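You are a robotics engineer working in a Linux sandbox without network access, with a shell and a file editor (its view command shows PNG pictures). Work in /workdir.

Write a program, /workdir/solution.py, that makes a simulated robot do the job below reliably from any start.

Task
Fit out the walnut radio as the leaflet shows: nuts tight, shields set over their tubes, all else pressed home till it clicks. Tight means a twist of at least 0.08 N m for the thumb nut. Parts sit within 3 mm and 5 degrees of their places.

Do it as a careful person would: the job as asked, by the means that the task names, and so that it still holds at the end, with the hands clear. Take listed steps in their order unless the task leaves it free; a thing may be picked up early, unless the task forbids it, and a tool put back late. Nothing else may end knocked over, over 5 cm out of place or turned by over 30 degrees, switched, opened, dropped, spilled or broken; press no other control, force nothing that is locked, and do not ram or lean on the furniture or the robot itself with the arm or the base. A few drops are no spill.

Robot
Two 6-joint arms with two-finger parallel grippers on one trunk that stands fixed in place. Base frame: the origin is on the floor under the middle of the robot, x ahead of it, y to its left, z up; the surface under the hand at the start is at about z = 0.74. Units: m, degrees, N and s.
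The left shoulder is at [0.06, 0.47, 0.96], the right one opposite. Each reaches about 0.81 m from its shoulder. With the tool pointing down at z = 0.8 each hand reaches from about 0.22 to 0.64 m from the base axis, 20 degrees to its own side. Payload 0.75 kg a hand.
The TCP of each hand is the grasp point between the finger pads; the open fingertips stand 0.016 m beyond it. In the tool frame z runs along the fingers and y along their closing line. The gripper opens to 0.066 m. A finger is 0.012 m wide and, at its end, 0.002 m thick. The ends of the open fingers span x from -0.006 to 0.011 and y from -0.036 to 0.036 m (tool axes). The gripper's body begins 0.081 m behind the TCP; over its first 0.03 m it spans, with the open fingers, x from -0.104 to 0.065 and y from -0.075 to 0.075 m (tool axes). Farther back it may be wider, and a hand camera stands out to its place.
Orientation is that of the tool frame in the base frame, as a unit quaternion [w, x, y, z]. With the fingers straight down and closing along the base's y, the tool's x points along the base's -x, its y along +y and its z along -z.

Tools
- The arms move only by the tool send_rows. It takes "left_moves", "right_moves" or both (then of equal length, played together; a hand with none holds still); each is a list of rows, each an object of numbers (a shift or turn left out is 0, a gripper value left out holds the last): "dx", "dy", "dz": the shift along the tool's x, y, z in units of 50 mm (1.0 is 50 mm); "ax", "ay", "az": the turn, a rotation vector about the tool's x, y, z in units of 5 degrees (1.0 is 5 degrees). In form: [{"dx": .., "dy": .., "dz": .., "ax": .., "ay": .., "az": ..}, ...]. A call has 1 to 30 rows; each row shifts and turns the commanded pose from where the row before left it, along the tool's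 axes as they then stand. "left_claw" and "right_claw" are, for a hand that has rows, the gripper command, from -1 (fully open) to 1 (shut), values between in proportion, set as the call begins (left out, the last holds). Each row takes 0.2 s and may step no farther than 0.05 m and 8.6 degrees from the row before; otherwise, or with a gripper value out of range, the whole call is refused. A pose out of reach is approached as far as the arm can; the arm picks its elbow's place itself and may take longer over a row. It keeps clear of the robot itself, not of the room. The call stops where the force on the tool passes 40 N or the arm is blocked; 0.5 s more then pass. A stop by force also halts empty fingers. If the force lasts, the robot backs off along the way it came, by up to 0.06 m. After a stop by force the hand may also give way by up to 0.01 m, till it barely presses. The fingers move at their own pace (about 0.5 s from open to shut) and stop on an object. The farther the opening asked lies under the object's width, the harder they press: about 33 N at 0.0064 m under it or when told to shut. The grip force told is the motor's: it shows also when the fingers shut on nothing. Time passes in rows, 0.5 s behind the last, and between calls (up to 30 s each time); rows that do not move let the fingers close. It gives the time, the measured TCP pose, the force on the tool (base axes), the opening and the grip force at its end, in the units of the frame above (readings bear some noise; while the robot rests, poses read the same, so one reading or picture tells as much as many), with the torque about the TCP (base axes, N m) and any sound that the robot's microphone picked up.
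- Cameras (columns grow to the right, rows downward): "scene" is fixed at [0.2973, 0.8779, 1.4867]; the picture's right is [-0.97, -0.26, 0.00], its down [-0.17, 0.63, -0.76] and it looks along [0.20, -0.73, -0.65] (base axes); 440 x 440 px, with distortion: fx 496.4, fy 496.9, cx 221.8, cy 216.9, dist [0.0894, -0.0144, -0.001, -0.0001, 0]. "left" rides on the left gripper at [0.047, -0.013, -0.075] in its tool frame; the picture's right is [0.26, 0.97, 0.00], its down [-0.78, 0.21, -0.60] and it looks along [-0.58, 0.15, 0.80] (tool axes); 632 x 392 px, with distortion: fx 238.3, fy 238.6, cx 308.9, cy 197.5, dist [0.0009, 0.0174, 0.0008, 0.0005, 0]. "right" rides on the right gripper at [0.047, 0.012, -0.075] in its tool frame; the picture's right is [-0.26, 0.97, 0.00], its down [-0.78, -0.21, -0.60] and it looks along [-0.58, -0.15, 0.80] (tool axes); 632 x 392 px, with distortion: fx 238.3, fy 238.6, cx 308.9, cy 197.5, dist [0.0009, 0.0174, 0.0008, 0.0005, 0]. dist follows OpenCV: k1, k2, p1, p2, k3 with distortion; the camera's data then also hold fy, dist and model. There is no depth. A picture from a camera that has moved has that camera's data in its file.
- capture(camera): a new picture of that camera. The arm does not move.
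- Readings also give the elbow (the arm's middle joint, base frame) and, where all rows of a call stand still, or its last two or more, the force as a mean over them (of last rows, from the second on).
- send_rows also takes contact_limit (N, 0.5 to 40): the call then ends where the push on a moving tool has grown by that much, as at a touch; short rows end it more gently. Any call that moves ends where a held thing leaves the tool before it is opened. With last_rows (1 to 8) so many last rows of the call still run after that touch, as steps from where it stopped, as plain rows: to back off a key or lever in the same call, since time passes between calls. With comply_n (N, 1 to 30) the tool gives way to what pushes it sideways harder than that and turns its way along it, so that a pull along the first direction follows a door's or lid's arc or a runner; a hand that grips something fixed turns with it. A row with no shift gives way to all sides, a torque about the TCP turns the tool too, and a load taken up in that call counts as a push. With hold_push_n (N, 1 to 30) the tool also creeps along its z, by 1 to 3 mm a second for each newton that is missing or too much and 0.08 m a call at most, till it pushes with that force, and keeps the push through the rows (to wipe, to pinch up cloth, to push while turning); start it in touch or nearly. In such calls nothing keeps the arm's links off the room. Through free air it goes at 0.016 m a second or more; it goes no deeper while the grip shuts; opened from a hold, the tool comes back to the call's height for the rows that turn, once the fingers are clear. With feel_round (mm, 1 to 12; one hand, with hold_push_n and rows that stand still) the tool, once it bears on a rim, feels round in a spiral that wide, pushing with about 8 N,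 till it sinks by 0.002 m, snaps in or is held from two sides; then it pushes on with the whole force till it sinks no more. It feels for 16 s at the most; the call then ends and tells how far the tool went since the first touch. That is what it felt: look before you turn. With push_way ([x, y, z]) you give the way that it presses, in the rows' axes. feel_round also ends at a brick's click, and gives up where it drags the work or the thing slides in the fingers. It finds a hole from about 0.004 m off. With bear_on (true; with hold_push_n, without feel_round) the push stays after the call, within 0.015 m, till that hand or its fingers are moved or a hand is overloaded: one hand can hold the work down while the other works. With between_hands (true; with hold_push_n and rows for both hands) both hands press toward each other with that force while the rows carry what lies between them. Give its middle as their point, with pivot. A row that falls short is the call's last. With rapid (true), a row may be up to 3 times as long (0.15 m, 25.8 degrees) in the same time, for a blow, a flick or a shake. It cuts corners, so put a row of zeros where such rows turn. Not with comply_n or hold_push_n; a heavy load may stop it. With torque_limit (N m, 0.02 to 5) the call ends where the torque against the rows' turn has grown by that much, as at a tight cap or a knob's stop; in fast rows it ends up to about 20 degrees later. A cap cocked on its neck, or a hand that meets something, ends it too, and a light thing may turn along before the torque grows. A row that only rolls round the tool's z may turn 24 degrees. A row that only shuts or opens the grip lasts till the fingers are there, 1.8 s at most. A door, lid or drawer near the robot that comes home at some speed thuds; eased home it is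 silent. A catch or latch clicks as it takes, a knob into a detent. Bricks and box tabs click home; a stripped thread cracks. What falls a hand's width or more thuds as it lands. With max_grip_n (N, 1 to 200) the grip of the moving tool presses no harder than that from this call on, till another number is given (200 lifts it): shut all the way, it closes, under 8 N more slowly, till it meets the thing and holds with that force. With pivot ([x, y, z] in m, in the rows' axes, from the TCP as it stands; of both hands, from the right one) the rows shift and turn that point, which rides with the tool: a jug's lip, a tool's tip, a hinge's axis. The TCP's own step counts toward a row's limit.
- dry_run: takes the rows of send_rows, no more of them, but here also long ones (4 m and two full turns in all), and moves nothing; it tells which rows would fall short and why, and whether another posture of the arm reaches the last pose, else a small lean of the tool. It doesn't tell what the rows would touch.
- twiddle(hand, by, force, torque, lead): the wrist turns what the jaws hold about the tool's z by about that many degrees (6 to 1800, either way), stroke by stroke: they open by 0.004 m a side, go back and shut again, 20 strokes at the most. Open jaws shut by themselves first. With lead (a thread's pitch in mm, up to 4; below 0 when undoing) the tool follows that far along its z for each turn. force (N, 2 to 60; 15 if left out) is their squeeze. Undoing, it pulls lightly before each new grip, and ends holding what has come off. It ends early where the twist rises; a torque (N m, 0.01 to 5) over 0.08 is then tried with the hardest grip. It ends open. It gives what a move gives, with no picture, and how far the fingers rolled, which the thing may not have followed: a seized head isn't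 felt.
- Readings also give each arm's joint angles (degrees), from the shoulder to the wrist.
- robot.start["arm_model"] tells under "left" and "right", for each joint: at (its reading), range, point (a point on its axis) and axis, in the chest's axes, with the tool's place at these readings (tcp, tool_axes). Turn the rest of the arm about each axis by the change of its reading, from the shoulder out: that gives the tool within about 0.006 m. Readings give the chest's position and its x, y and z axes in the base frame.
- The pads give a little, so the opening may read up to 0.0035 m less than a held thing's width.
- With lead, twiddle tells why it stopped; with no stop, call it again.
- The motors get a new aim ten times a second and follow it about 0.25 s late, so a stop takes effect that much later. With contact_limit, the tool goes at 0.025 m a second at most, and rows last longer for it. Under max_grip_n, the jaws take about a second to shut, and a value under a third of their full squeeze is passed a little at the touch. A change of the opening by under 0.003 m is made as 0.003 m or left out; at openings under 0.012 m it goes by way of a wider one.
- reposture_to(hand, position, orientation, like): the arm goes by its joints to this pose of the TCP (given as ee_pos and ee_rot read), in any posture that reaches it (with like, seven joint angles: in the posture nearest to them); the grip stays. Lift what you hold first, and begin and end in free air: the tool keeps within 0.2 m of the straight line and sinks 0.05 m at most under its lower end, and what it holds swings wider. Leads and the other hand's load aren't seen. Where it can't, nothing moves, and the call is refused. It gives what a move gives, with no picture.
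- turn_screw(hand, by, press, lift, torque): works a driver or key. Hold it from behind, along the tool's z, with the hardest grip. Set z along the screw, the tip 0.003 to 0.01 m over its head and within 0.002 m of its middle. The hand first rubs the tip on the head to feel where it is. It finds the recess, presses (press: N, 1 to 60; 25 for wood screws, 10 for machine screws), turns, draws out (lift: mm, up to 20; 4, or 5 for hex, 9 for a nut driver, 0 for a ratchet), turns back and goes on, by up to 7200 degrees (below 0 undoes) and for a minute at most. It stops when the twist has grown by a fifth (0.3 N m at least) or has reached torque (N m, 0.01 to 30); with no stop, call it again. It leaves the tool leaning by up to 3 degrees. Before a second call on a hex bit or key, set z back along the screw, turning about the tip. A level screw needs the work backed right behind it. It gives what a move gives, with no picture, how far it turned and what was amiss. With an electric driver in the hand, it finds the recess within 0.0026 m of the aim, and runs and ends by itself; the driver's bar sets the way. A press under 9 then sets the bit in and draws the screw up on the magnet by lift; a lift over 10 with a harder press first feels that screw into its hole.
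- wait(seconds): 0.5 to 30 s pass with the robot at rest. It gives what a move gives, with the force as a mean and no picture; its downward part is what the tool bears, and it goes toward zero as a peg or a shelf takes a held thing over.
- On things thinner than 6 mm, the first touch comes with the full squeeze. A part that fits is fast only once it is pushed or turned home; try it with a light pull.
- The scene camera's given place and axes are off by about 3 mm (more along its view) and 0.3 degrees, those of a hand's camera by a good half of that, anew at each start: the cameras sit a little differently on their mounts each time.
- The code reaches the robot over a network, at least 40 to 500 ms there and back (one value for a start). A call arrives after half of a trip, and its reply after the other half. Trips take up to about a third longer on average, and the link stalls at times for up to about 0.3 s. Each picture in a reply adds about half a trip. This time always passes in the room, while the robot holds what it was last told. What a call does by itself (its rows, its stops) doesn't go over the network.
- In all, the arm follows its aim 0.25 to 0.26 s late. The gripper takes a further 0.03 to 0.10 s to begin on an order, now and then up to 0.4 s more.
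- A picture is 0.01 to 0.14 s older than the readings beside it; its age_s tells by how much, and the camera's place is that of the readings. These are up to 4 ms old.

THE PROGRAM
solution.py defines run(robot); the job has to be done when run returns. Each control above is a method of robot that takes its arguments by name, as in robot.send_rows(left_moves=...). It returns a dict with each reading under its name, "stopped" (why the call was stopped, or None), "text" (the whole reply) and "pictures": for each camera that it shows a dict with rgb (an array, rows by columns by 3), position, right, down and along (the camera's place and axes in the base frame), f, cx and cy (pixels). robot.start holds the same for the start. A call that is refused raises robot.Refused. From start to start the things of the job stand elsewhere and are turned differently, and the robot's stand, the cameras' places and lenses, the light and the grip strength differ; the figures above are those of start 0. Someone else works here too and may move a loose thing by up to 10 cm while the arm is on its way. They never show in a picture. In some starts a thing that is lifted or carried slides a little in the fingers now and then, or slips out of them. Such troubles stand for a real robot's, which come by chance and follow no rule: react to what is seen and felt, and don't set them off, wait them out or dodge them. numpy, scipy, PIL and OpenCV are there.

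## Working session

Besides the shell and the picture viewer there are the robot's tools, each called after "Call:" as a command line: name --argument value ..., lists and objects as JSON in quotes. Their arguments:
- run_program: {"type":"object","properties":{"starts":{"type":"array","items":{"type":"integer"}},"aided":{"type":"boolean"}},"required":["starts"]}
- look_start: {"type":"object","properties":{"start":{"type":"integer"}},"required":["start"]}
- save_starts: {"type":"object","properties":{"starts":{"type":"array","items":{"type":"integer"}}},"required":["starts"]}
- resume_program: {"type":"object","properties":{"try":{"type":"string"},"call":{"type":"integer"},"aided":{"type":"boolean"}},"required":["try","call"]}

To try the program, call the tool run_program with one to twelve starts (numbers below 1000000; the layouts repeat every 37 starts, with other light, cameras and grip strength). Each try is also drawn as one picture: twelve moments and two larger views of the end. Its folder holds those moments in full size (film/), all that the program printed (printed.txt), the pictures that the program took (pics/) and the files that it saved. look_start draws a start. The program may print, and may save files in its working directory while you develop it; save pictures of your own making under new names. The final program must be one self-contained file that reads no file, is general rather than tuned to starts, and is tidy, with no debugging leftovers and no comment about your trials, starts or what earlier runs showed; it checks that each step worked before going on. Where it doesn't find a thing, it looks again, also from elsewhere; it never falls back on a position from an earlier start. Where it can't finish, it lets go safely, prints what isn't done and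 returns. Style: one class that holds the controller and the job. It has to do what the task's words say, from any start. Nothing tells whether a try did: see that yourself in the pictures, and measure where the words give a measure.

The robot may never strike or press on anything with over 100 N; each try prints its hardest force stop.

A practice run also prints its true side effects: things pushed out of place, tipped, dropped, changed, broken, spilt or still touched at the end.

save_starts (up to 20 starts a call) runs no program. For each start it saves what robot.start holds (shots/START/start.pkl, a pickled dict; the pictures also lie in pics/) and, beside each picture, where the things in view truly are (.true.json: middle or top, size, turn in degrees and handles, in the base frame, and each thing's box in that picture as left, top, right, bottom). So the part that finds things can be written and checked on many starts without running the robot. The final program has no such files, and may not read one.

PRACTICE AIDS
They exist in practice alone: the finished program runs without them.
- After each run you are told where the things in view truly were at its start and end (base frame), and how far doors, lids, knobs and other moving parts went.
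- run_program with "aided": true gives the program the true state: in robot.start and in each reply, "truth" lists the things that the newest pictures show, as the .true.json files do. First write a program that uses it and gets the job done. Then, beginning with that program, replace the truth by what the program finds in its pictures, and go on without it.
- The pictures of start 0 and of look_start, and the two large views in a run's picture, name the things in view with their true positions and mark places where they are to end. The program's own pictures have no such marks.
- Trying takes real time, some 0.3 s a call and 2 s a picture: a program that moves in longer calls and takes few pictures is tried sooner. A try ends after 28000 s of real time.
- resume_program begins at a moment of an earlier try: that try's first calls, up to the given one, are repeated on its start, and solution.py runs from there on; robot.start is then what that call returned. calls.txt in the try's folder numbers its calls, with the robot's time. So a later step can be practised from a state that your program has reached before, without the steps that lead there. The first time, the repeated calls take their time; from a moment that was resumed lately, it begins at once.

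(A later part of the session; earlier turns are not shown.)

Call:
run_program --starts '[15,4,8,17]' --aided true

```text
start 15: the program ran to its end; ended at 2204 s after 881 calls; force stops 0; side effects: none; picture: runs/035_start15/film.png
truly, at the start (base frame, m): walnut radio middle [0.545, 0.049, 0.78], turned -90.0 degrees; tube shield middle [0.587, 0.277, 0.79], turned -83.0 degrees; tube shield middle [0.669, 0.326, 0.79], turned -88.0 degrees; thumb nut middle [0.57, -0.278, 0.747], turned -66.0 degrees; thumb nut middle [0.465, -0.354, 0.747], turned -92.0 degrees; radio tube middle [0.349, 0.342, 0.791], turned -82.0 degrees; radio tube middle [0.419, 0.351, 0.791], turned -82.0 degrees; radio tube middle [0.359, 0.272, 0.791], turned -82.0 degrees; radio tube middle [0.428, 0.282, 0.791], turned -82.0 degrees; red coil middle [0.567, 0.375, 0.771], turned -89.0 degrees; green coil middle [0.508, 0.32, 0.771], turned -76.0 degrees; yellow coil middle [0.549, 0.427, 0.771], turned -89.0 degrees; tuning dial middle [0.453, -0.169, 0.752], turned -88.0 degrees; tuning dial middle [0.377, -0.211, 0.752], turned -109.0 degrees; small knob middle [0.528, -0.169, 0.752], turned -84.0 degrees; small knob middle [0.634, -0.248, 0.752], turned -104.0 degrees
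truly, at the end (base frame, m): walnut radio middle [0.548, 0.05, 0.78], turned -90.0 degrees; tube shield middle [0.613, 0.171, 0.85], turned -92.0 degrees; tube shield middle [0.614, 0.11, 0.85], turned -107.0 degrees; thumb nut middle [0.544, -0.038, 0.815], turned -40.0 degrees; thumb nut middle [0.545, -0.088, 0.815], turned -27.0 degrees; radio tube middle [0.614, -0.014, 0.845], turned -60.0 degrees; radio tube middle [0.614, 0.048, 0.845], turned -48.0 degrees; red coil middle [0.547, 0.142, 0.831], turned -113.0 degrees; green coil middle [0.548, 0.08, 0.831], turned -96.0 degrees; yellow coil middle [0.548, 0.018, 0.831], turned -96.0 degrees; tuning dial middle [0.481, 0.164, 0.813], turned -40.0 degrees; tuning dial middle [0.481, 0.089, 0.813], turned -50.0 degrees; small knob middle [0.482, 0.004, 0.813], turned -69.0 degrees; small knob middle [0.483, -0.061, 0.813], turned -81.0 degrees; horn driver middle [0.615, -0.075, 0.823], turned -58.0 degrees; horn middle [0.575, -0.074, 0.921], turned -91.0 degrees
done 17 survey v11-22 17 50s;TROUBLE 54 nut: it isn't where it was seen;survey v25-36 17 47s;slid v81 tube 1,-4,-2;set down dial;slid v204 horn -1,3,-1;miss horn;miss horn;slid v209 horn -1,1,-4;miss horn;slid v211 horn 0,-0,-5;>> 790 pop

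start 4: the program ran to its end; ended at 2052 s after 790 calls; force stops 0; side effects: none; picture: runs/035_start4/film.png
truly, at the start (base frame, m): walnut radio middle [0.501, 0.055, 0.78], turned -85.0 degrees; tube shield middle [0.59, 0.272, 0.79], turned -95.0 degrees; tube shield middle [0.659, 0.381, 0.79], turned -61.0 degrees; thumb nut middle [0.575, -0.273, 0.747], turned -97.0 degrees; thumb nut middle [0.409, -0.361, 0.747], turned -77.0 degrees; radio tube middle [0.38, 0.359, 0.791], turned -88.0 degrees; radio tube middle [0.45, 0.362, 0.791], turned -88.0 degrees; radio tube middle [0.383, 0.289, 0.791], turned -88.0 degrees; radio tube middle [0.453, 0.292, 0.791], turned -88.0 degrees; red coil middle [0.603, 0.489, 0.771], turned -84.0 degrees; green coil middle [0.425, 0.44, 0.771], turned -72.0 degrees; yellow coil middle [0.521, 0.341, 0.771], turned -83.0 degrees; tuning dial middle [0.374, -0.191, 0.752], turned -113.0 degrees; tuning dial middle [0.463, -0.289, 0.752], turned -104.0 degrees; small knob middle [0.468, -0.205, 0.752], turned -119.0 degrees; small knob middle [0.55, -0.176, 0.752], turned -75.0 degrees
truly, at the end (base frame, m): walnut radio middle [0.502, 0.055, 0.78], turned -85.0 degrees; tube shield middle [0.557, 0.183, 0.85], turned -120.0 degrees; tube shield middle [0.563, 0.122, 0.85], turned -103.0 degrees; thumb nut middle [0.506, -0.033, 0.815], turned -78.0 degrees; thumb nut middle [0.51, -0.083, 0.815], turned -55.0 degrees; radio tube middle [0.573, -0.003, 0.845], turned -146.0 degrees; radio tube middle [0.568, 0.059, 0.845], turned -133.0 degrees; red coil middle [0.494, 0.147, 0.831], turned -122.0 degrees; green coil middle [0.499, 0.085, 0.831], turned -108.0 degrees; yellow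 coil middle [0.505, 0.023, 0.831], turned -112.0 degrees; tuning dial middle [0.433, 0.089, 0.813], turned -144.0 degrees; tuning dial middle [0.426, 0.164, 0.813], turned -112.0 degrees; small knob middle [0.446, -0.06, 0.813], turned -105.0 degrees; horn driver middle [0.579, -0.063, 0.823], turned -71.0 degrees; horn middle [0.539, -0.067, 0.921], turned -85.0 degrees; tube block middle [0.415, 0.326, 0.748], turned -88.0 degrees
done 17 survey v13-24 17 49s;TROUBLE 58 nut: it isn't where it was seen;survey v27-38 17 44s;slid v75 tube 1,-3,-1;>> 738 pop

start 8: the program ran to its end; ended at 1987 s after 861 calls; force stops 0; side effects: none; picture: runs/035_start8/film.png
truly, at the start (base frame, m): walnut radio middle [0.483, 0.037, 0.78], turned -94.0 degrees; tube shield middle [0.611, 0.271, 0.79], turned -95.0 degrees; tube shield middle [0.617, 0.362, 0.79], turned -92.0 degrees; thumb nut middle [0.579, -0.297, 0.747], turned -92.0 degrees; thumb nut middle [0.469, -0.346, 0.747], turned -103.0 degrees; radio tube middle [0.429, 0.325, 0.791], turned -91.0 degrees; radio tube middle [0.499, 0.323, 0.791], turned -91.0 degrees; radio tube middle [0.427, 0.255, 0.791], turned -91.0 degrees; radio tube middle [0.497, 0.253, 0.791], turned -91.0 degrees; red coil middle [0.628, 0.434, 0.771], turned -124.0 degrees; green coil middle [0.406, 0.389, 0.771], turned -77.0 degrees; yellow coil middle [0.472, 0.436, 0.771], turned -93.0 degrees; tuning dial middle [0.464, -0.183, 0.752], turned -110.0 degrees; tuning dial middle [0.376, -0.281, 0.752], turned -122.0 degrees; small knob middle [0.55, -0.173, 0.752], turned -101.0 degrees; small knob middle [0.532, -0.228, 0.752], turned -94.0 degrees
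truly, at the end (base frame, m): walnut radio middle [0.483, 0.037, 0.78], turned -94.0 degrees; tube shield middle [0.558, 0.154, 0.85], turned -123.0 degrees; tube shield middle [0.553, 0.092, 0.85], turned -133.0 degrees; thumb nut middle [0.474, -0.05, 0.815], turned -65.0 degrees; thumb nut middle [0.471, -0.1, 0.815], turned -71.0 degrees; radio tube middle [0.545, -0.031, 0.845], turned -152.0 degrees; radio tube middle [0.549, 0.031, 0.845], turned -137.0 degrees; red coil middle [0.489, 0.129, 0.831], turned -159.0 degrees; green coil middle [0.485, 0.067, 0.831], turned -107.0 degrees; yellow coil middle [0.481, 0.005, 0.831], turned -165.0 degrees; tuning dial middle [0.425, 0.156, 0.813], turned -131.0 degrees; tuning dial middle [0.42, 0.081, 0.813], turned -37.0 degrees; small knob middle [0.411, -0.069, 0.813], turned -84.0 degrees; small knob middle [0.415, -0.004, 0.813], turned -68.0 degrees; horn driver middle [0.541, -0.092, 0.823], turned -88.0 degrees; horn middle [0.502, -0.089, 0.922], turned -95.0 degrees
done 17 survey v14-25 17 57s;slid v73 tube 1,-3,-5;slid v88 tube 1,-3,-1;slid v147 dial -0,-0,3;TROUBLE 628 knob: something is in the way;survey v171-182 17 37s;miss horn;miss horn;miss horn;slid v209 horn 0,-0,5;miss horn;TROUBLE 775 horn: it won't go into its place;slid v210 horn 0,-0,-4;slid v213 horn 2,-1,-1

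start 17: the program ran to its end; ended at 2796 s after 1038 calls; force stops 0; side effects: none; picture: runs/035_start17/film.png
truly, at the start (base frame, m): walnut radio middle [0.496, 0.05, 0.78], turned -94.0 degrees; tube shield middle [0.551, 0.304, 0.79], turned -72.0 degrees; tube shield middle [0.648, 0.332, 0.79], turned -91.0 degrees; thumb nut middle [0.567, -0.288, 0.747], turned -67.0 degrees; thumb nut middle [0.464, -0.379, 0.747], turned -103.0 degrees; radio tube middle [0.391, 0.358, 0.791], turned -79.0 degrees; radio tube middle [0.46, 0.371, 0.791], turned -79.0 degrees; radio tube middle [0.404, 0.289, 0.791], turned -79.0 degrees; radio tube middle [0.473, 0.302, 0.791], turned -79.0 degrees; red coil middle [0.628, 0.445, 0.771], turned -99.0 degrees; green coil middle [0.46, 0.443, 0.771], turned -77.0 degrees; yellow coil middle [0.555, 0.432, 0.771], turned -77.0 degrees; tuning dial middle [0.391, -0.205, 0.752], turned -87.0 degrees; tuning dial middle [0.465, -0.311, 0.752], turned -93.0 degrees; small knob middle [0.466, -0.153, 0.752], turned -95.0 degrees; small knob middle [0.501, -0.202, 0.752], turned -92.0 degrees
truly, at the end (base frame, m): walnut radio middle [0.496, 0.05, 0.78], turned -93.0 degrees; tube shield middle [0.57, 0.167, 0.85], turned -99.0 degrees; tube shield middle [0.566, 0.105, 0.85], turned -128.0 degrees; thumb nut middle [0.487, -0.038, 0.815], turned -40.0 degrees; thumb nut middle [0.484, -0.088, 0.815], turned -86.0 degrees; radio tube middle [0.559, -0.018, 0.845], turned -141.0 degrees; radio tube middle [0.562, 0.044, 0.845], turned -127.0 degrees; red coil middle [0.502, 0.141, 0.831], turned -133.0 degrees; green coil middle [0.498, 0.08, 0.831], turned -114.0 degrees; yellow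 coil middle [0.495, 0.018, 0.831], turned -119.0 degrees; tuning dial middle [0.254, -0.008, 0.752], turned -50.0 degrees; tuning dial middle [0.437, 0.168, 0.813], turned -32.0 degrees; small knob middle [0.466, -0.153, 0.752], turned -95.0 degrees; small knob middle [0.501, -0.202, 0.752], turned -92.0 degrees; horn driver middle [0.588, -0.192, 0.763], turned -87.0 degrees; horn middle [0.721, -0.314, 0.84], turned -24.0 degrees
done 12 survey v14-25 17 50s;>> 160 stopped in row 5 (right hand): the held thing left the tool;;TROUBLE 161 nut: stopped in row 5 (right hand): the held thing left the ;survey v45-56 17 49s;slid v97 tube 0,-1,-4;miss tube;set down dial;TROUBLE 598 dial: it isn't where it was seen;survey v163-198 16 198s;set down dial;TROUBLE 725 dial: it isn't to be seen;survey v213-248 16 193s;TROUBLE 803 dial: it isn't to be seen;survey v250-285 16 170s;TROUBLE 881 dial: it isn't to be seen;survey v287-322 16 159s;TROUBLE 959 dial: it isn't to be seen;survey v324-359 16 157s;TROUBLE 1037 dial: it isn't to be seen;GAVE UP the dial can't be fitted
```

```bash
cd /workdir; L(){ awk -v a=$2 -v b=$3 '$1>=a && $1<=b' runs/$1/log.txt | grep -v -E "search|panel v|dq" | cut -c1-175; echo; }; L 035_start17 150 161; L 035_start17 578 598; grep -E "search dial" runs/035_start17/log.txt | cut -c1-100 | head -5; grep "settled in" runs/035_start8/log.txt | awk '$1>620 && $1<630'; for r in runs/035*; do echo -n "${r:5} "; grep -h "settled in" $r/log.txt | awk '{printf "%s", $4}'; echo; done; grep anchor runs/035_start8/log.txt | cut -c13- | sed -n '3,12p'
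```

```text
 151  v42 nut  w1.22 sc0.69 sh0.97 d[-0.8  2.5 -0.6] lean[0. 0.]
 153  v43 nut  w1.19 sc0.70 sh0.92 d[-0.1  0.   0.1] lean[0.1 0. ]
 158  settled in 4 [4.2 0.6 2.6] [3.3 0.6 1.6] [1.4 0.8 1.3] [0.6 0.2 0.3]
 160 >> stopped in row 5 (right hand): the held thing left the tool; the commanded pose is now the measured one
 160 ## >> 160 stopped in row 5 (right hand): the held thing left the tool;
 161  anchor [0. 0. 0.] [-6 19  3 12 20 -8]
 161 ## TROUBLE 161 nut: stopped in row 5 (right hand): the held thing left the 

 578  anchor [-0.9 -0.2 -0.2] [ -1  11 -21   2  32  13]
 580  v157 dial  w0.80 sc0.35 sh0.84 d[-2.5 -2.7  0.2] lean[ 0.1 -0.1]
 582  v158 dial  w0.89 sc0.44 sh0.83 d[-0.1 -0.1  0.3] lean[ 0.2 -0. ]
 584  settled in 1 [0.3 0.5 0.5]
 587  v159 dial HELD w0.91 sc0.51 sh0.71 d[ 0.1 -0.3  0.5] lean[0.4 0.1] | w0.93 sc0.53 sh0.72 d[ 0.1 -0.2  1.5] lean[-3.4 -1.4]
 587 ## set down dial
 589  v160 dial HELD w0.95 sc0.52 sh0.75 d[ 0.  0. -0.] lean[-0.1 -0.3] | w0.97 sc0.55 sh0.72 d[0.  0.1 0.5] lean[-0.9 -1.9]
 591  pushed 0.5 [-103.5 -166.5  -59.5   -0.    -0.1] F[-3 -8  8] T0.03 w28.6 g33
 592  pushed 2 [-103.4 -165.4  -59.5   -0.1   -0.1] F[2 3 8] T0.03 w28.6 g33
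 594 TAKE dial left [326.6  11.  740. ] cost 0.0 tilt 0 swing 0 rise 0
 596  anchor [0. 0. 0.] [ 10  28 -12 -10  17   3]
 598  v161 dial  w0.04 sc0.03 sh0.02 d[-16.6  -8.8   2. ] lean[-0.  0.]
 598 ## TROUBLE 598 dial: it isn't where it was seen

  56  search dial 0.44(0.471,-0.308) 0.36(0.396,-0.200) 0.16(0.408,0.292) 0.13(0.714,-0.098) 0.13(0.
 189  search dial 0.44(0.471,-0.311) 0.39(0.396,-0.200) 0.16(0.411,0.289) 0.14(0.720,-0.080) 0.13(0.
 626  search dial 0.46(0.471,-0.311) 0.14(0.720,-0.080) 0.13(0.714,-0.026)
 651  search dial 0.51(0.471,-0.311) 0.16(0.714,-0.032) 0.16(0.720,-0.083) 0.13(0.564,-0.110) 0.12(0
 676  search dial 0.52(0.468,-0.308) 0.16(0.714,-0.032) 0.16(0.720,-0.083) 0.15(0.567,-0.110) 0.12(0
 626  settled in 5 [ 2.  -2.3  3.7] [ 2.7 -2.5  2.7] [ 2.2 -2.7  2.2] [ 3.  -2.7  1.7] [ 2.7 -2.9  1.5]
035_start15 1521181124132535141315111111113112225414133
035_start17 1141224121111514121413131112
035_start4 2113112541131521111211131212131521111
035_start8 1511111112131313211412144511585211145511111
 [0. 0. 0.] [ 1 26 -7  3 12 -1]
 [-0.3 -0.3  0.3] [ -5 -27 -35  15  34 -14]
 [0.1 0.1 0.1] [ -5 -27 -35  15  34 -14]
 [0.2 0.1 0.1] [ -5 -27 -35  15  34 -14]
 [-0.4 -0.2  0.8] [ -3 -31 -25  13  22 -14]
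 [-0.1 -0.1  0. ] [-17  31 -41  16  30   3]
 [ 0.2  0.1 -0. ] [-17  31 -41  16  30   3]
 [0.3 0.1 0. ] [-17  31 -41  16  30   3]
 [0. 0. 0.] [ -2  20 -12  -3  17  -4]
 [-0.1 -0.2  1.3] [ -2  -4 -35   5  15  -4]
```

```bash
cd /workdir; ls; wc -l src/*.py; cat mk.sh; cat src/a_head.py src/b_geo.py
```

```text
arm1.pkl
arm1.py
arm2.py
b1.pkl
b2.pkl
be.py
be2.py
be3.py
bs.py
cal1.py
cal2.py
cal3.py
cal4.py
ckl.py
core.py
cov.py
crop.py
det1.py
det2.py
det3.py
det4.py
dv.py
e1.py
e2.py
e3.py
e4.py
ed.py
elev.py
exp
fing.py
fing2.py
fp.py
full.py
geo.py
he.py
horn1.py
horn2.py
hv.py
kb.py
kb2.py
kb3.py
lay.py
lf.py
mk.sh
mont.py
o1.txt
o2.txt
old
ortho.py
pics
pk.py
pl.py
pl2.py
poses1.pkl
poses2.pkl
poses3.pkl
prof.py
prof2.py
prof3.py
prof4.py
prof5.py
pv.py
rmont.py
runs
sg.py
shots
shp.py
sl.py
solution.py
sp.py
src
start0
sv.py
t1.py
t10.py
t11.py
t12.py
t13.py
t14.py
t15.py
t16.py
t17.py
t18.py
t19.py
t2.py
t3.py
t4.py
t5.py
t6.py
t7.py
t8.py
t9.py
tr.py
tube2.py
v
vis.py
z.py
   79 src/a_head.py
   94 src/b_geo.py
  199 src/c_vis.py
   84 src/c_wshape.py
   66 src/c_xkinds.py
  312 src/d_cls.py
   76 src/e_find.py
  142 src/f_plan.py
  403 src/g_job.py
    4 src/z_run.py
 1459 total
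#!/bin/bash
# mk.sh exp [run ckname]
cd /workdir; cat src/[a-y]_*.py > core.py
if [ -n "$1" ]; then cat core.py exp/ck.py exp/${DBG:-dbg}.py exp/$1.py > solution.py
python3 - "$2" "$3" <<'P'
import sys,pickle,zlib,base64,glob
ck=''
if sys.argv[1]:
    run='runs/'+sys.argv[1]
    n,d=pickle.load(open(f'{run}/ck_{sys.argv[2]}.pkl','rb')); st=pickle.load(open('shots/0/start.pkl','rb')); st.pop('pictures')
    ck=base64.b64encode(zlib.compress(pickle.dumps((n,d,st)))).decode(); print(run,'call',n)
open('solution.py','a').write('\nCK = %r\n'%ck)
P
fi
"""Fits out the walnut radio in the order of its leaflet.

Each arm is calibrated against the radio's panel with its own camera. Every part is found
on the table, measured again in the fingers, steered over its place and pressed or screwed
home, and is looked at once more before the next one is fetched.
"""
from functools import lru_cache
from itertools import product
from types import SimpleNamespace as Record

import cv2
import numpy as np
from scipy.spatial.transform import Rotation

HANDS = ("left", "right")
MM, DEG = 1e-3, np.pi / 180
UP = np.array([0.0, 0.0, 1.0])
TABLE, PANEL = 0.740, 0.800

# The arm: link lengths, the limits that plans keep to, and its soft joints. A joint's command
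# leads its reading by its sag, give or take its play; the sag grows with the wrist's reach.
UPPER_ARM, FOREARM, HAND = np.hypot(0.3, 0.06), 0.3, 0.2
ELBOW_OFFSET = np.arctan2(0.06, 0.3)
JOINT_LOW = np.array([-120, -60, 22, -130, 11, -165]) * DEG
JOINT_HIGH = np.array([120, 69, 155, 130, 118, 165]) * DEG
SAG = np.array([0, -0.1, -0.4, 0, -0.1, 0]) * DEG
SAG_PER_REACH = np.array([0, -2.2, 0, 0, 0, 0]) * DEG
PLAY = np.array([0.17, 0.6, 0.25, 0.15, 0.15, 0.1]) * DEG
SAG_RANGE = 1.6 * DEG
SAG_LEARNING = np.array([0.5, 0.5, 0.4, 0.15, 0.25, 0.15])
STIFFNESS = np.array([100, 275, 245, 100, 115, 100])
CAMERA_MOUNT = {"left": ((47.3, -12.7, -75.5), (-31.19, -23.92, 72.4)),
                "right": ((47.1, 12.7, -75.6), (-25.64, -33.38, 100.8))}
# Spread of one arm's errors: six joint offsets, the base's shift, the camera's shift and turn.
ARM_SPREAD = np.r_[np.array([0.5, 0.7, 0.8, 2.5, 2.0, 4.0]) * DEG, [3 * MM] * 3,
                   np.array([1.1, 1.1, 2.0]) * MM, [0.2 * DEG] * 3]
VIEW_SPREAD = np.r_[[0.3 * MM] * 3, [0.07 * DEG] * 3]

# Two convex pieces of a finger in the tool frame (mm), y counted outward from its pad.
FINGER = (np.array([[6.5, 0, 16], [-2, 0, 16], [8, 1.5, 16], [-11, 0, -41], [-12.5, 0, -44], [20, 23, -37],
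                    [0, 11, -40]]) * MM,
          np.array([[25, 5.5, -49], [28, 28, -49], [11.5, 3.5, -25], [18, 25.5, -34.5], [-28, 6, -44],
                    [-20, 26, -60], [-16.5, 7.5, -76.5], [17.5, 27, -71.5]]) * MM)
# Its edges as the camera sees them: from, to, outward side, number of points.
FINGER_EDGES = (((-2, 0.1, 14.6), (-9.1, 1.9, -6.6), (-1, -1, 0), 14), ((8.8, 2.4, 14.4), (14.4, 13.5, -12), (1, 1, 1), 14),
                ((1.2, 0, 16.2), (4.8, 0, 16.2), (0, -1, 1), 4))
# The rest of the hand as boxes (mm): palm, wrist, camera and the block opposite the camera.
HAND_BOXES = (((-32, -55, -150), (32, 55, -100)), ((-35, -35, -235), (35, 35, -150)),
              ((30, -28, -100), (65, 28, -66)), ((-106, -27, -135), (-32, 27, -81)))
FULL_OPENING = 0.066
PAD = np.array([2.5, 0, 10]) * MM

# The panel (mm): x runs from its front to its back, y to the left, z up from its face.
PANEL_FRONT, PANEL_BACK, PANEL_SIDE = -104.5, 106.2, 159.6
CABINET = np.array([109, 164]) * MM
STUDS = ((-2, -88), (-2, -138))
TUBE_SOCKETS = ((68, 122), (68, 60), (68, -2), (68, -64))
COIL_CUPS = {"red": (2, 92), "green": (2, 30), "yellow": (2, -32)}
DIAL_SHAFTS = ((-64, 115), (-64, 40))
KNOB_SHAFTS = ((-64, -45), (-64, -110))
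DRIVER_CUP = (68, -125)
SHAFT_GRIP = 9 * MM
# A nut's turns from the top of its thread, its twist when tight (N m) and a grip (N) that slips before it strips.
NUT_TURNS, NUT_TWIST, NUT_GRIP = 6, 0.11, 26
TILTS = np.arange(0, 69, 4) * DEG
ATTEMPTS = 5
# Where a part is aimed at each try (mm): along the hand's heading, which its camera judges worst, and across.
RETRY_OFFSETS = ((0, 0), (0, 0), (-1.2, 0), (1.2, 0), (0, 1), (0, -1), (-2.2, 0.5), (2.2, -0.5), (-1.2, -1.2), (1.2, 1.2))
# Poses to look from, as for the left hand: place, tilt, swing and roll. Those for the panel count from its middle.
RADIO_SPOTS = ((0.40, 0.14, 1.02), (0.34, 0.05, 1.04), (0.45, 0.25, 1.02))
PANEL_SPOTS = (((-0.02, 0.03, 0.16), 25, 0), ((-0.04, 0, 0.15), 20, 45), ((0, 0.1, 0.15), 10, -25),
               ((-0.08, 0.06, 0.11), 20, 10), ((-0.05, 0.05, 0.18), 25, 10, 30))
TABLE_SPOTS = (((0.40, 0.54, 0.98), -10, -30), ((0.36, 0.42, 0.98), -10, 0), ((0.40, 0.30, 1.04), -10, 0),
               ((0.52, 0.30, 1.04), 0, -30), ((0.44, 0.24, 1.04), -10, 0), ((0.36, 0.18, 1.04), -10, 60))
# Colour weights whose sum falls from the inside of an edge to its outside.
GREY, WOOD = np.ones(3) / 3, np.array([-1, 0, 0.5])
TINTS = {"red": np.array([1, -0.5, -0.2]), "green": np.array([-0.5, 1, 0]), "yellow": np.array([0.6, 0.6, -0.6])}
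STEP, RIDGE, CONTRAST = range(3)


# ---------------------------------------------------------------- poses and the arm

def turn(vector):
    return cv2.Rodrigues(np.asarray(vector, float))[0]


def turn_of(rotation):
    return Rotation.from_matrix(rotation).as_rotvec()


def pose(position=(0, 0, 0), rotation=np.eye(3)):
    frame = np.eye(4)
    frame[:3, :3], frame[:3, 3] = rotation, position
    return frame


def inverse(frame):
    return pose(-frame[:3, 3] @ frame[:3, :3], frame[:3, :3].T)


def carry(frame, points):
    return np.asarray(points) @ frame[:3, :3].T + frame[:3, 3]


def nudged(frame, twist):
    """The frame after a shift and a turn given in its own axes."""
    return frame @ pose(twist[:3], turn(twist[3:]))


def twist_between(a, b):
    step = inverse(a) @ b
    return np.r_[step[:3, 3], turn_of(step[:3, :3])]


def shifted(frame, shift):
    return pose(frame[:3, 3] + shift, frame[:3, :3])


def unit(vectors):
    return vectors / (np.linalg.norm(vectors, axis=-1, keepdims=True) + 1e-12)


def about_z(angle):
    c, s = np.cos(angle), np.sin(angle)
    return np.array([[c, -s, 0], [s, c, 0], [0, 0, 1.0]])


def about_y(angle):
    c, s = np.cos(angle), np.sin(angle)
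    return np.array([[c, 0, s], [0, 1.0, 0], [-s, 0, c]])


def yaw_of(frame):
    return np.arctan2(frame[1, 0], frame[0, 0])


def attitude(yaw, tilt):
    """Tool axes with a level closing line, the fingers leaning from straight down toward yaw."""
    return about_z(yaw) @ about_y(np.pi - tilt)


def grid(*ranges):
    """All points of a grid; each range is half its extent and its pitch, or 0."""
    axes = [np.arange(-round(r[0] / r[1]), round(r[0] / r[1]) + 1) * r[1] if r else [0.0] for r in ranges]
    return np.stack(np.meshgrid(*axes, indexing="ij"), -1).reshape(-1, len(ranges))


TABLE_TILES = grid((0.252, 0.042), (0.546, 0.042), 0) + (0.54, 0.04, TABLE)
TILE_SHIFTS = grid((0.021, 0.003), (0.021, 0.003), 0)


def forward(shoulder, q):
    """The tool's pose at these joint angles, with each joint's origin and axis."""
    waist = about_z(q[0])
    elbow = shoulder + waist @ about_y(q[1] + ELBOW_OFFSET)[:, 2] * UPPER_ARM
    forearm = waist @ about_y(q[1] + q[2]) @ about_z(q[3])
    wrist = elbow + forearm[:, 2] * FOREARM
    tool = forearm @ about_y(q[4]) @ about_z(q[5])
    origins = np.array([shoulder, shoulder, elbow, wrist, wrist, wrist])
    axes = np.array([UP, waist[:, 1], waist[:, 1], forearm[:, 2], forearm[:, 1], tool[:, 2]])
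    return pose(wrist + tool[:, 2] * HAND, tool), origins, axes


def joints_for(shoulder, tool):
    wrist = tool[:3, 3] - HAND * tool[:3, 2] - shoulder
    bend = np.arccos(np.clip((wrist @ wrist - UPPER_ARM ** 2 - FOREARM ** 2) / (2 * UPPER_ARM * FOREARM), -1, 1))
    waist = np.arctan2(wrist[1], wrist[0])
    lean = (np.arctan2(np.hypot(wrist[0], wrist[1]), wrist[2])
            - np.arctan2(FOREARM * np.sin(bend), UPPER_ARM + FOREARM * np.cos(bend)))
    rest = (about_z(waist) @ about_y(lean + bend)).T @ tool[:3, :3]
    return np.array([waist, lean - ELBOW_OFFSET, bend + ELBOW_OFFSET, np.arctan2(rest[1, 2], rest[0, 2]),
                     np.arccos(np.clip(rest[2, 2], -1, 1)), np.arctan2(rest[2, 1], -rest[2, 0])])
```

```bash
cd /workdir; cat src/d_cls.py src/e_find.py
```

```text
class RadioFitter:
    """Controls both arms and does the job. One hand works at a time while the other is parked.

    A step that doesn't work out raises RuntimeError, and the part is then tried afresh.
    """

    def __init__(self, robot):
        self.robot = robot
        self.state = robot.start
        chest = np.array(self.state["chest position"]).round(3)
        self.shoulder = {h: chest + self.state["arm_model"][h]["point"][1] for h in HANDS}
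        self.mount = {h: pose(np.array(at) * MM, turn(np.array(by) * DEG)) for h, (at, by) in CAMERA_MOUNT.items()}
        self.joints = {h: self.read_joints(h) for h in HANDS}
        self.aim = {h: None for h in HANDS}
        self.sag = {h: SAG.copy() for h in HANDS}
        # One filter holds both arms' errors and, last, the radio's x, y and yaw.
        self.belief = np.zeros(33)
        self.doubt = np.diag(np.r_[ARM_SPREAD, ARM_SPREAD, 0, 0, 0] ** 2)
        self.panel_edges, self.cups = panel_model()
        self.hand = HANDS[0]
        self.first_radio = None
        self.parts = []
        self.boards = []
        self.load = None
        self.sounds = []
        self.done = 0

    # ------------------------------------------------------------ where the arms are

    def read_joints(self, hand):
        w, x, y, z = self.state[hand + "_ee_rot"]
        tool = pose(self.state[hand + "_ee_pos"], Rotation.from_quat([x, y, z, w]).as_matrix())
        return joints_for(self.shoulder[hand], tool)

    def errors(self, hand, belief=None):
        belief = self.belief if belief is None else belief
        return belief[:15] if hand == "left" else belief[15:30]

    def tool_at(self, hand, joints, belief=None):
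        """Where the tool truly is at these joint readings."""
        errors = self.errors(hand, belief)
        return shifted(forward(self.shoulder[hand], joints + errors[:6])[0], errors[6:9])

    def tool(self):
        return self.tool_at(self.hand, self.joints[self.hand])

    def lens(self, hand, belief=None):
        """The camera's true pose in the tool frame."""
        return nudged(self.mount[hand], self.errors(hand, belief)[9:])

    def readings_for(self, hand, tool):
        errors = self.errors(hand)
        return joints_for(self.shoulder[hand], shifted(tool, -errors[6:9])) - errors[:6]

    def reaches(self, hand, tool):
        joints = self.readings_for(hand, tool)
        return (joints > JOINT_LOW).all() and (joints < JOINT_HIGH).all()

    def bearing(self, hand, point):
        x, y = point[:2] - self.shoulder[hand][:2]
        return np.arctan2(y, x)

    def opening(self):
        return self.state[self.hand + "_gripper_width"]

    def radio(self, belief=None):
        x, y, yaw = (self.belief if belief is None else belief)[30:]
        return pose((x, y, PANEL), about_z(yaw))

    def place(self, at, height):
        """The point at this height over a place on the panel, which is given in mm."""
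        return carry(self.radio(), (at[0] * MM, at[1] * MM, height))

    # ------------------------------------------------------------ moving

    def note(self, reply):
        self.state = reply
        self.joints = {h: self.read_joints(h) for h in HANDS}
        self.sounds.append(reply.get("heard", ""))

    def resting_lead(self, joints):
        reach = UPPER_ARM * np.sin(joints[1] + ELBOW_OFFSET) + FOREARM * np.sin(joints[1] + joints[2])
        return self.sag[self.hand] + SAG_PER_REACH * reach

    def anchor(self):
        """Gives the arm its commanded pose outright, as rows can only step on from the last one."""
        joints = self.joints[self.hand]
        aim = self.aim[self.hand] = forward(self.shoulder[self.hand], joints + self.resting_lead(joints))[0]
        x, y, z, w = Rotation.from_matrix(aim[:3, :3]).as_quat().tolist()
        self.note(self.robot.reposture_to(hand=self.hand, position=aim[:3, 3].tolist(), orientation=[w, x, y, z],
                                          like=list(self.state[self.hand + "_joint angles"])))

    def command(self, aims, **options):
        """Sends the commanded pose through these poses; returns why a call stopped, if one did."""
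        rows, last = [], self.aim[self.hand]
        for aim in aims:
            twist = twist_between(last, aim)
            count = int(max(np.linalg.norm(twist[:3]) / 0.048, np.linalg.norm(twist[3:]) / (8.4 * DEG))) + 1
            for k in range(count):
                row = np.r_[twist[:3] @ turn(twist[3:] * k / count) / 0.05, twist[3:] / (5 * DEG)] / count
                rows.append(dict(zip(("dx", "dy", "dz", "ax", "ay", "az"), row.tolist())))
            last = aim
        for first in range(0, len(rows), 30):
            self.note(self.robot.send_rows(**{self.hand + "_moves": rows[first:first + 30]}, **options))
            stopped = self.state["stopped"]
            if stopped:
                self.anchor()
                return stopped
        self.aim[self.hand] = last
        return None

    def follow(self, way, push=0.0, toward=-UP, pause=0, **options):
        """Moves through these joint readings, each command leading by the joints' sag and play.

        With push (N, or one for each) the commands also lead by what makes the pads bear that hard, down or toward.
        Without it they end in the middle of the play, so that the arm doesn't creep on.
        """
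        shoulder, last = self.shoulder[self.hand], self.joints[self.hand]
        play = np.clip(joints_for(shoulder, self.aim[self.hand]) - last - self.resting_lead(last), -PLAY, PLAY)
        aims = [self.aim[self.hand]] * pause
        for joints, force in zip(way, np.broadcast_to(push, len(way))):
            moving = np.abs(joints - last) > 0.04 * DEG
            play, last = np.where(moving, np.sign(joints - last) * PLAY, play), np.where(moving, joints, last)
            tool, origins, axes = forward(shoulder, joints + self.errors(self.hand)[:6])
            load = force * np.cross(axes, carry(tool, PAD) - origins) @ toward / STIFFNESS
            resting = joints + self.resting_lead(joints) + load
            aims.append(forward(shoulder, resting + play)[0])
        aims += [aims[-1]] * 2 + [forward(shoulder, resting)[0]] * (0 if force else 2)
        return self.command(aims, **options)

    def line(self, start, end, step=0.03):
        """The joint readings along a straight move of the tool."""
        twist = twist_between(start, end)
        count = int(max(np.linalg.norm(twist[:3]) / step, np.linalg.norm(twist[3:]) / (6 * DEG))) + 1
        return [self.readings_for(self.hand, nudged(start, twist * k / count)) for k in range(1, count + 1)]

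    def drive(self, way, **options):
        """A move through free air. What the joints fall short by at its end is taken for sag."""
        stopped = self.follow(way, **options)
        if stopped:
            raise RuntimeError(stopped)
        sag = self.sag[self.hand] + SAG_LEARNING * np.clip(way[-1] - self.joints[self.hand], -0.5 * DEG, 0.5 * DEG)
        self.sag[self.hand] = np.clip(sag, SAG - SAG_RANGE, SAG + SAG_RANGE)

    def go(self, tool, step=0.03, **options):
        if not self.reaches(self.hand, tool):
            raise RuntimeError("it is out of reach")
        self.drive(self.line(self.tool(), tool, step), **options)

    def shift(self, way):
        self.drive(self.line(self.tool(), shifted(self.tool(), way), 0.008))

    def settle(self, tool, point, across, along):
        """Corrects the tool's pose till a point of it lies this near its goal, level and in height, or nearly so."""
        nearest = np.inf
        for slack in (1, 1, 1, 1.2, 1.4, 1.6, 1.8, 2):
            self.go(tool, 4 * MM)
            miss = carry(self.tool(), point) - carry(tool, point)
            if np.hypot(*miss[:2]) < slack * across and abs(miss[2]) < slack * along:
                return
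            nearest = min(nearest, np.linalg.norm(miss))
            if nearest > 4 * MM and slack > 1.3:
                raise RuntimeError("something is in the way")

    def jaws(self, opening):
        """The option of a call that sets the fingers to this opening."""
        return {self.hand + "_claw": float(np.clip(1 - 2 * opening / FULL_OPENING, -1, 1))}

    def grip(self, opening, **options):
        self.command([self.aim[self.hand]] * 3, **self.jaws(opening), **options)

    # ------------------------------------------------------------ looking

    def look(self):
        return self.view_of(self.hand, self.robot.capture(camera=self.hand)["pictures"][self.hand], self.opening())

    def view_of(self, hand, shot, opening):
        axes = Rotation.from_matrix(np.array([shot["right"], shot["down"], shot["along"]]).T).as_matrix()
        tool = pose(shot["position"], axes) @ inverse(self.mount[hand])
        view = Record(hand=hand, joints=joints_for(self.shoulder[hand], tool), opening=opening,
                      image=cv2.GaussianBlur(shot["rgb"].astype(np.float32), (0, 0), 0.6),
                      focal=np.array([shot["f"], shot["fy"]]), centre=np.array([shot["cx"], shot["cy"]]),
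                      dist=np.array(shot["dist"]), fingers=np.zeros(shot["rgb"].shape[:2], np.uint8))
        view.field = edge_field(view.image)
        for piece in FINGER:
            for side in (1, -1):
                corners = (piece + (0, opening / 2, 0)) * (1, side, 1)
                paint_hull(view, view.fingers, carry(inverse(self.lens(hand)), corners), 6)
        return view

    def camera(self, view, belief=None):
        return self.tool_at(view.hand, view.joints, belief) @ self.lens(view.hand, belief)

    def cover(self, view, behind=None):
        """The pixels taken up by the fingers and the known parts, or by those in front of one part."""
        cover, to_camera = view.fingers.copy(), inverse(self.camera(view))
        frames = [to_camera @ (self.tool_at(view.hand, view.joints) @ part.held if part is self.load else part.frame)
                  for part in self.parts]
        ranges = [np.linalg.norm(carry(frame, (0, 0, part.kind.grip))) for part, frame in zip(self.parts, frames)]
        limit = min([np.inf] + [r for part, r in zip(self.parts, ranges) if part is behind])
        for part, frame, distance in zip(self.parts, frames, ranges):
            if distance < limit:
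                paint_hull(view, cover, carry(frame, part.kind.shape.rims[::3, :3]), 2)
        return cover

    def scale_rings(self, view, shape, frame):
        """The pixels of the rings painted round the shafts, which look like a dial's rim, but for those behind a body."""
        rings, body, to_camera = np.zeros_like(view.fingers), np.zeros_like(view.fingers), inverse(self.camera(view))
        for point in carry(to_camera @ self.radio(), self.panel_edges[self.panel_edges[:, 12] == RIDGE, :3]):
            if point[2] > 0.04:
                cv2.circle(rings, pixels(view, point).round().astype(int).tolist(), round(2.1 * MM * view.focal[0] / point[2]), 1, -1)
        paint_hull(view, body, carry(to_camera @ frame, shape.rims[::3, :3]), 2)
        return rings > body

    def learn(self, view, place, outline, cover, reaches, least, start=None):
        """Fits a model whose pose in the camera's frame follows from the filter's state. If the
        share of its edges that was found is at least this, the filter learns from it."""
        prior = place(self.belief)
        slopes = np.array([twist_between(prior, place(self.belief + step)) for step in np.eye(33) * 1e-5]).T / 1e-5
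        jitter = np.array([twist_between(prior, pose(s[:3], turn(s[3:])) @ prior) for s in np.diag(VIEW_SPREAD)])
        spread = slopes @ self.doubt @ slopes.T + jitter.T @ jitter
        fit = fit_edges(view, prior, spread, outline, cover, reaches, start)
        fit.good = fit.share > least and fit.count > (20 if start is None else 70)
        if fit.good:
            gain = self.doubt @ slopes.T @ np.linalg.inv(spread)
            self.belief = self.belief + gain @ twist_between(prior, fit.frame)
            self.doubt = self.doubt - gain @ (spread - fit.spread) @ gain.T
            for part in self.parts:
                if part.seat is not None:
                    part.frame = self.radio() @ part.seat
        return fit

    def learn_panel(self, view, reaches=(5, 3, 2), start=None):
        def outline(eye):
            return self.panel_edges[~behind_cups(self.panel_edges[:, :3], eye, self.cups)]

        return self.learn(view, lambda belief: inverse(self.camera(view, belief)) @ self.radio(belief),
                          outline, self.cover(view), reaches, 0.55, start)

    def learn_fingers(self, view):
        return self.learn(view, lambda belief: inverse(self.lens(view.hand, belief)), lambda eye: finger_model(view.opening),
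                          np.zeros_like(view.fingers), (12, 10, 6, 4, 3, 2), 0.8)

    def spot_radio(self, view):
        """Searches a picture for the panel's pattern; returns its x, y and yaw."""
        pitch = 2
        x, y = np.mgrid[150:951:pitch, -500:601:pitch]
        points = carry(inverse(self.camera(view)), np.stack([x * MM, y * MM, np.full(x.shape, PANEL)], -1))
        seen = in_sight(view, points, view.fingers).astype(np.float32)
        top = blotches(sample(view.image, pixels(view, points)), seen)
        best = -np.inf, None
        for yaw in np.arange(-30, 31, 2.5) * DEG:
            pattern = panel_pattern(yaw, pitch)
            match = cv2.matchTemplate(top, blotches(pattern, np.ones(pattern.shape[:2], np.float32)), cv2.TM_CCORR)
            row, column = np.add(np.unravel_index(match.argmax(), match.shape), np.array(pattern.shape[:2]) // 2)
            if match.max() > best[0]:
                best = match.max(), np.array([x[row, column] * MM, y[row, column] * MM, yaw])
        return best[1]

    def acquire(self, view, forget):
        """Finds the panel anywhere in a picture; with forget, the radio's old place counts for nothing."""
        kept = self.belief.copy(), self.doubt.copy()
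        place = self.spot_radio(view)
        if forget:
            self.belief[30:] = place
            self.doubt[30:], self.doubt[:, 30:] = 0, 0
            self.doubt[30:, 30:] = np.diag([0.03, 0.03, 10 * DEG]) ** 2
        start = inverse(self.camera(view)) @ pose((place[0], place[1], PANEL), about_z(place[2]))
        fit = self.learn_panel(view, (12, 10, 8, 6, 4, 3, 2), start)
        if not fit.good:
            self.belief, self.doubt = kept
        return fit

    def follow_radio(self, view, drift=0.5):
        """Learns from a picture of the panel, which may have slid by about drift (mm) or been moved."""
        step = np.diag(np.r_[np.zeros(30), MM, MM, 0.2 * DEG] ** 2)
        kept = self.doubt = self.doubt + step * drift ** 2
        fit = self.learn_panel(view, (8, 5, 3, 2))
        if fit.share > 0.42 or fit.expected < 25:
            return
        self.doubt = kept + step * 5 ** 2
        if not self.learn_panel(view, (12, 10, 8, 5, 3, 2)).good:
            self.doubt = kept
            if not self.acquire(view, True).good:
                raise RuntimeError("the radio isn't where it was")

    def sight(self, view, part, guesses, shifts, spread):
        """Measures a part. Each guessed frame is tried with every shift (base axes); fits then start from
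        the best few of them and keep within this spread, given in the part's own axes."""
        camera, shape = self.camera(view), part.kind.shape
        cover = self.cover(view, part) | self.scale_rings(view, shape, guesses[len(guesses) // 2])
        field, starts, fits = masked_field(view, cover), [], []

        def scores(frame, shifts):
            edges = outline_of(shape, inverse(frame)[:3, 3])
            fitting, seen = match_edges(view, field, frame, edges, shifts)
            return fitting / (seen + 15)

        for guess in guesses:
            score = scores(inverse(camera) @ guess, shifts @ camera[:3, :3])
            for _ in range(min(3, len(shifts))):
                best = shifts[score.argmax()]
                starts.append((score.max(), inverse(camera) @ shifted(guess, best)))
                score[np.linalg.norm(shifts - best, axis=1) < 2.5 * MM] = -1
        for _, start in sorted(starts, key=lambda start: -start[0])[:6]:
            fit = fit_edges(view, start, np.diag(spread) ** 2, lambda eye: outline_of(shape, eye), cover, (4, 3, 2, 2))
            fit.score, fit.frame = scores(fit.frame, np.zeros((1, 3)))[0], camera @ fit.frame
            fit.worth, fit.good = fit.score + 0.7 * fit.merit, fit.score + fit.share > 0.76
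            fits.append(fit)
        return max(fits, key=lambda fit: fit.worth)

    # ------------------------------------------------------------ getting to know the bench

    def find_radio(self, forget):
        for position in RADIO_SPOTS:
            self.travel(self.facing(position, 0, 25))
            if self.acquire(self.look(), forget).good:
                return
        raise RuntimeError("the radio isn't to be seen")

    def calibrate(self):
        """Learns the working arm's errors from several looks at the panel and one at the fingers."""
        self.find_radio(forget=self.hand == HANDS[0])
        middle = self.radio()[:3, 3] * (1, 1 if self.hand == "left" else -1, 1)
        for offset, *angles in PANEL_SPOTS:
            tool = self.facing(middle + offset, *angles)
            if self.reaches(self.hand, tool):
                self.travel(tool)
                self.learn_panel(self.look(), (10, 8, 5, 3, 2))
        self.travel(self.facing((0.40, 0.55, 0.97), 0))
        self.learn_fingers(self.look())

    def table_view(self, view):
        """Adds what a search needs to a view: its tints against the table's, and its edges beside the radio."""
        to_camera, cover = inverse(self.camera(view)), self.cover(view)
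        corners = [(x * CABINET[0], y * CABINET[1], z) for x in (-1, 1) for y in (-1, 1) for z in (0, TABLE - PANEL)]
        paint_hull(view, cover, carry(to_camera @ self.radio(), corners), 2)
        table = carry(to_camera, TABLE_TILES)
        table = table[in_sight(view, table, cover) & (np.linalg.norm(table, axis=1) < 0.55)]
        view.tints = tints_of(view.image, np.median(sample(view.image, pixels(view, table)), 0))
        view.beside, view.to_camera = masked_field(view, cover), to_camera
        return view

    def search(self, views, kind):
        """Where on the table a part of this kind may stand: a score and a frame for each likely tile."""
        spread = np.r_[0.45, 0.1 + 0.2 * np.abs(kind.tint[1:])]
        for view in views:
            likeness = np.exp(-0.5 * (((view.tints - kind.tint) / spread) ** 2).sum(2))
            view.likeness = np.dstack([likeness * view.beside[..., 2], view.beside[..., 2]]).astype(np.float32)
        shifts, found = TILE_SHIFTS, []
        for tile in TABLE_TILES:
            near = [view for view in views if np.linalg.norm(carry(view.to_camera, tile)) < 0.55]
            for yaw in np.arange(0, 360, 30 if kind.bent else 360) * DEG:
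                frame = pose(tile + kind.stand * UP, about_z(yaw))
                if near and tint_scores(near, kind.shape, frame, shifts[::8]).max() > 0.2:
                    scores = np.sqrt(tint_scores(near, kind.shape, frame, shifts)) * edge_scores(near, kind.shape, frame, shifts)
                    found.append((scores.max(), shifted(frame, shifts[scores.argmax()])))
        return found

    def survey(self):
        """Finds the parts that are still loose, looking from more places as long as some don't show."""
        fitted, views = [part for part in self.parts if part.seat is not None], []
        wanted = [name for name, _ in STEPS]
        for part in fitted:
            wanted.remove(part.name)
        for shift in ((0, 0, 0), (-0.04, -0.07, 0), (-0.09, 0.05, 0)) if wanted else ():
            for hand in sorted(HANDS, key=lambda hand: hand != self.hand):
                self.use(hand)
                for position, *angles in TABLE_SPOTS:
                    tool = self.facing(np.add(position, shift), *angles)
                    if self.reaches(hand, tool):
                        self.travel(tool, **self.jaws(FULL_OPENING))
                        views.append(self.look())
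            self.parts, missing = list(fitted), list(wanted)
            views = [self.table_view(view) for view in views]
            found = [(*match, name) for name in set(wanted) for match in self.search(views, KINDS[name])]
            for score, frame, name in sorted(found, key=lambda match: -match[0]):
                if score > 0.19 and name in missing and self.room(carry(frame, KINDS[name].shape.inside)).min() > 0:
                    if KINDS[name].bent:
                        frames = [frame @ pose(rotation=about_z(yaw)) for yaw in grid((20 * DEG, 4 * DEG))[:, 0]]
                        frame = max(frames, key=lambda each: edge_scores(views, KINDS[name].shape, each, TILE_SHIFTS).max())
                    self.parts.append(Record(name=name, kind=KINDS[name], frame=frame, seat=None))
                    missing.remove(name)
            if not missing:
                break
        self.boards += [part.frame[:3, 3] for part in self.parts if part.kind.stand and part.seat is None]
```

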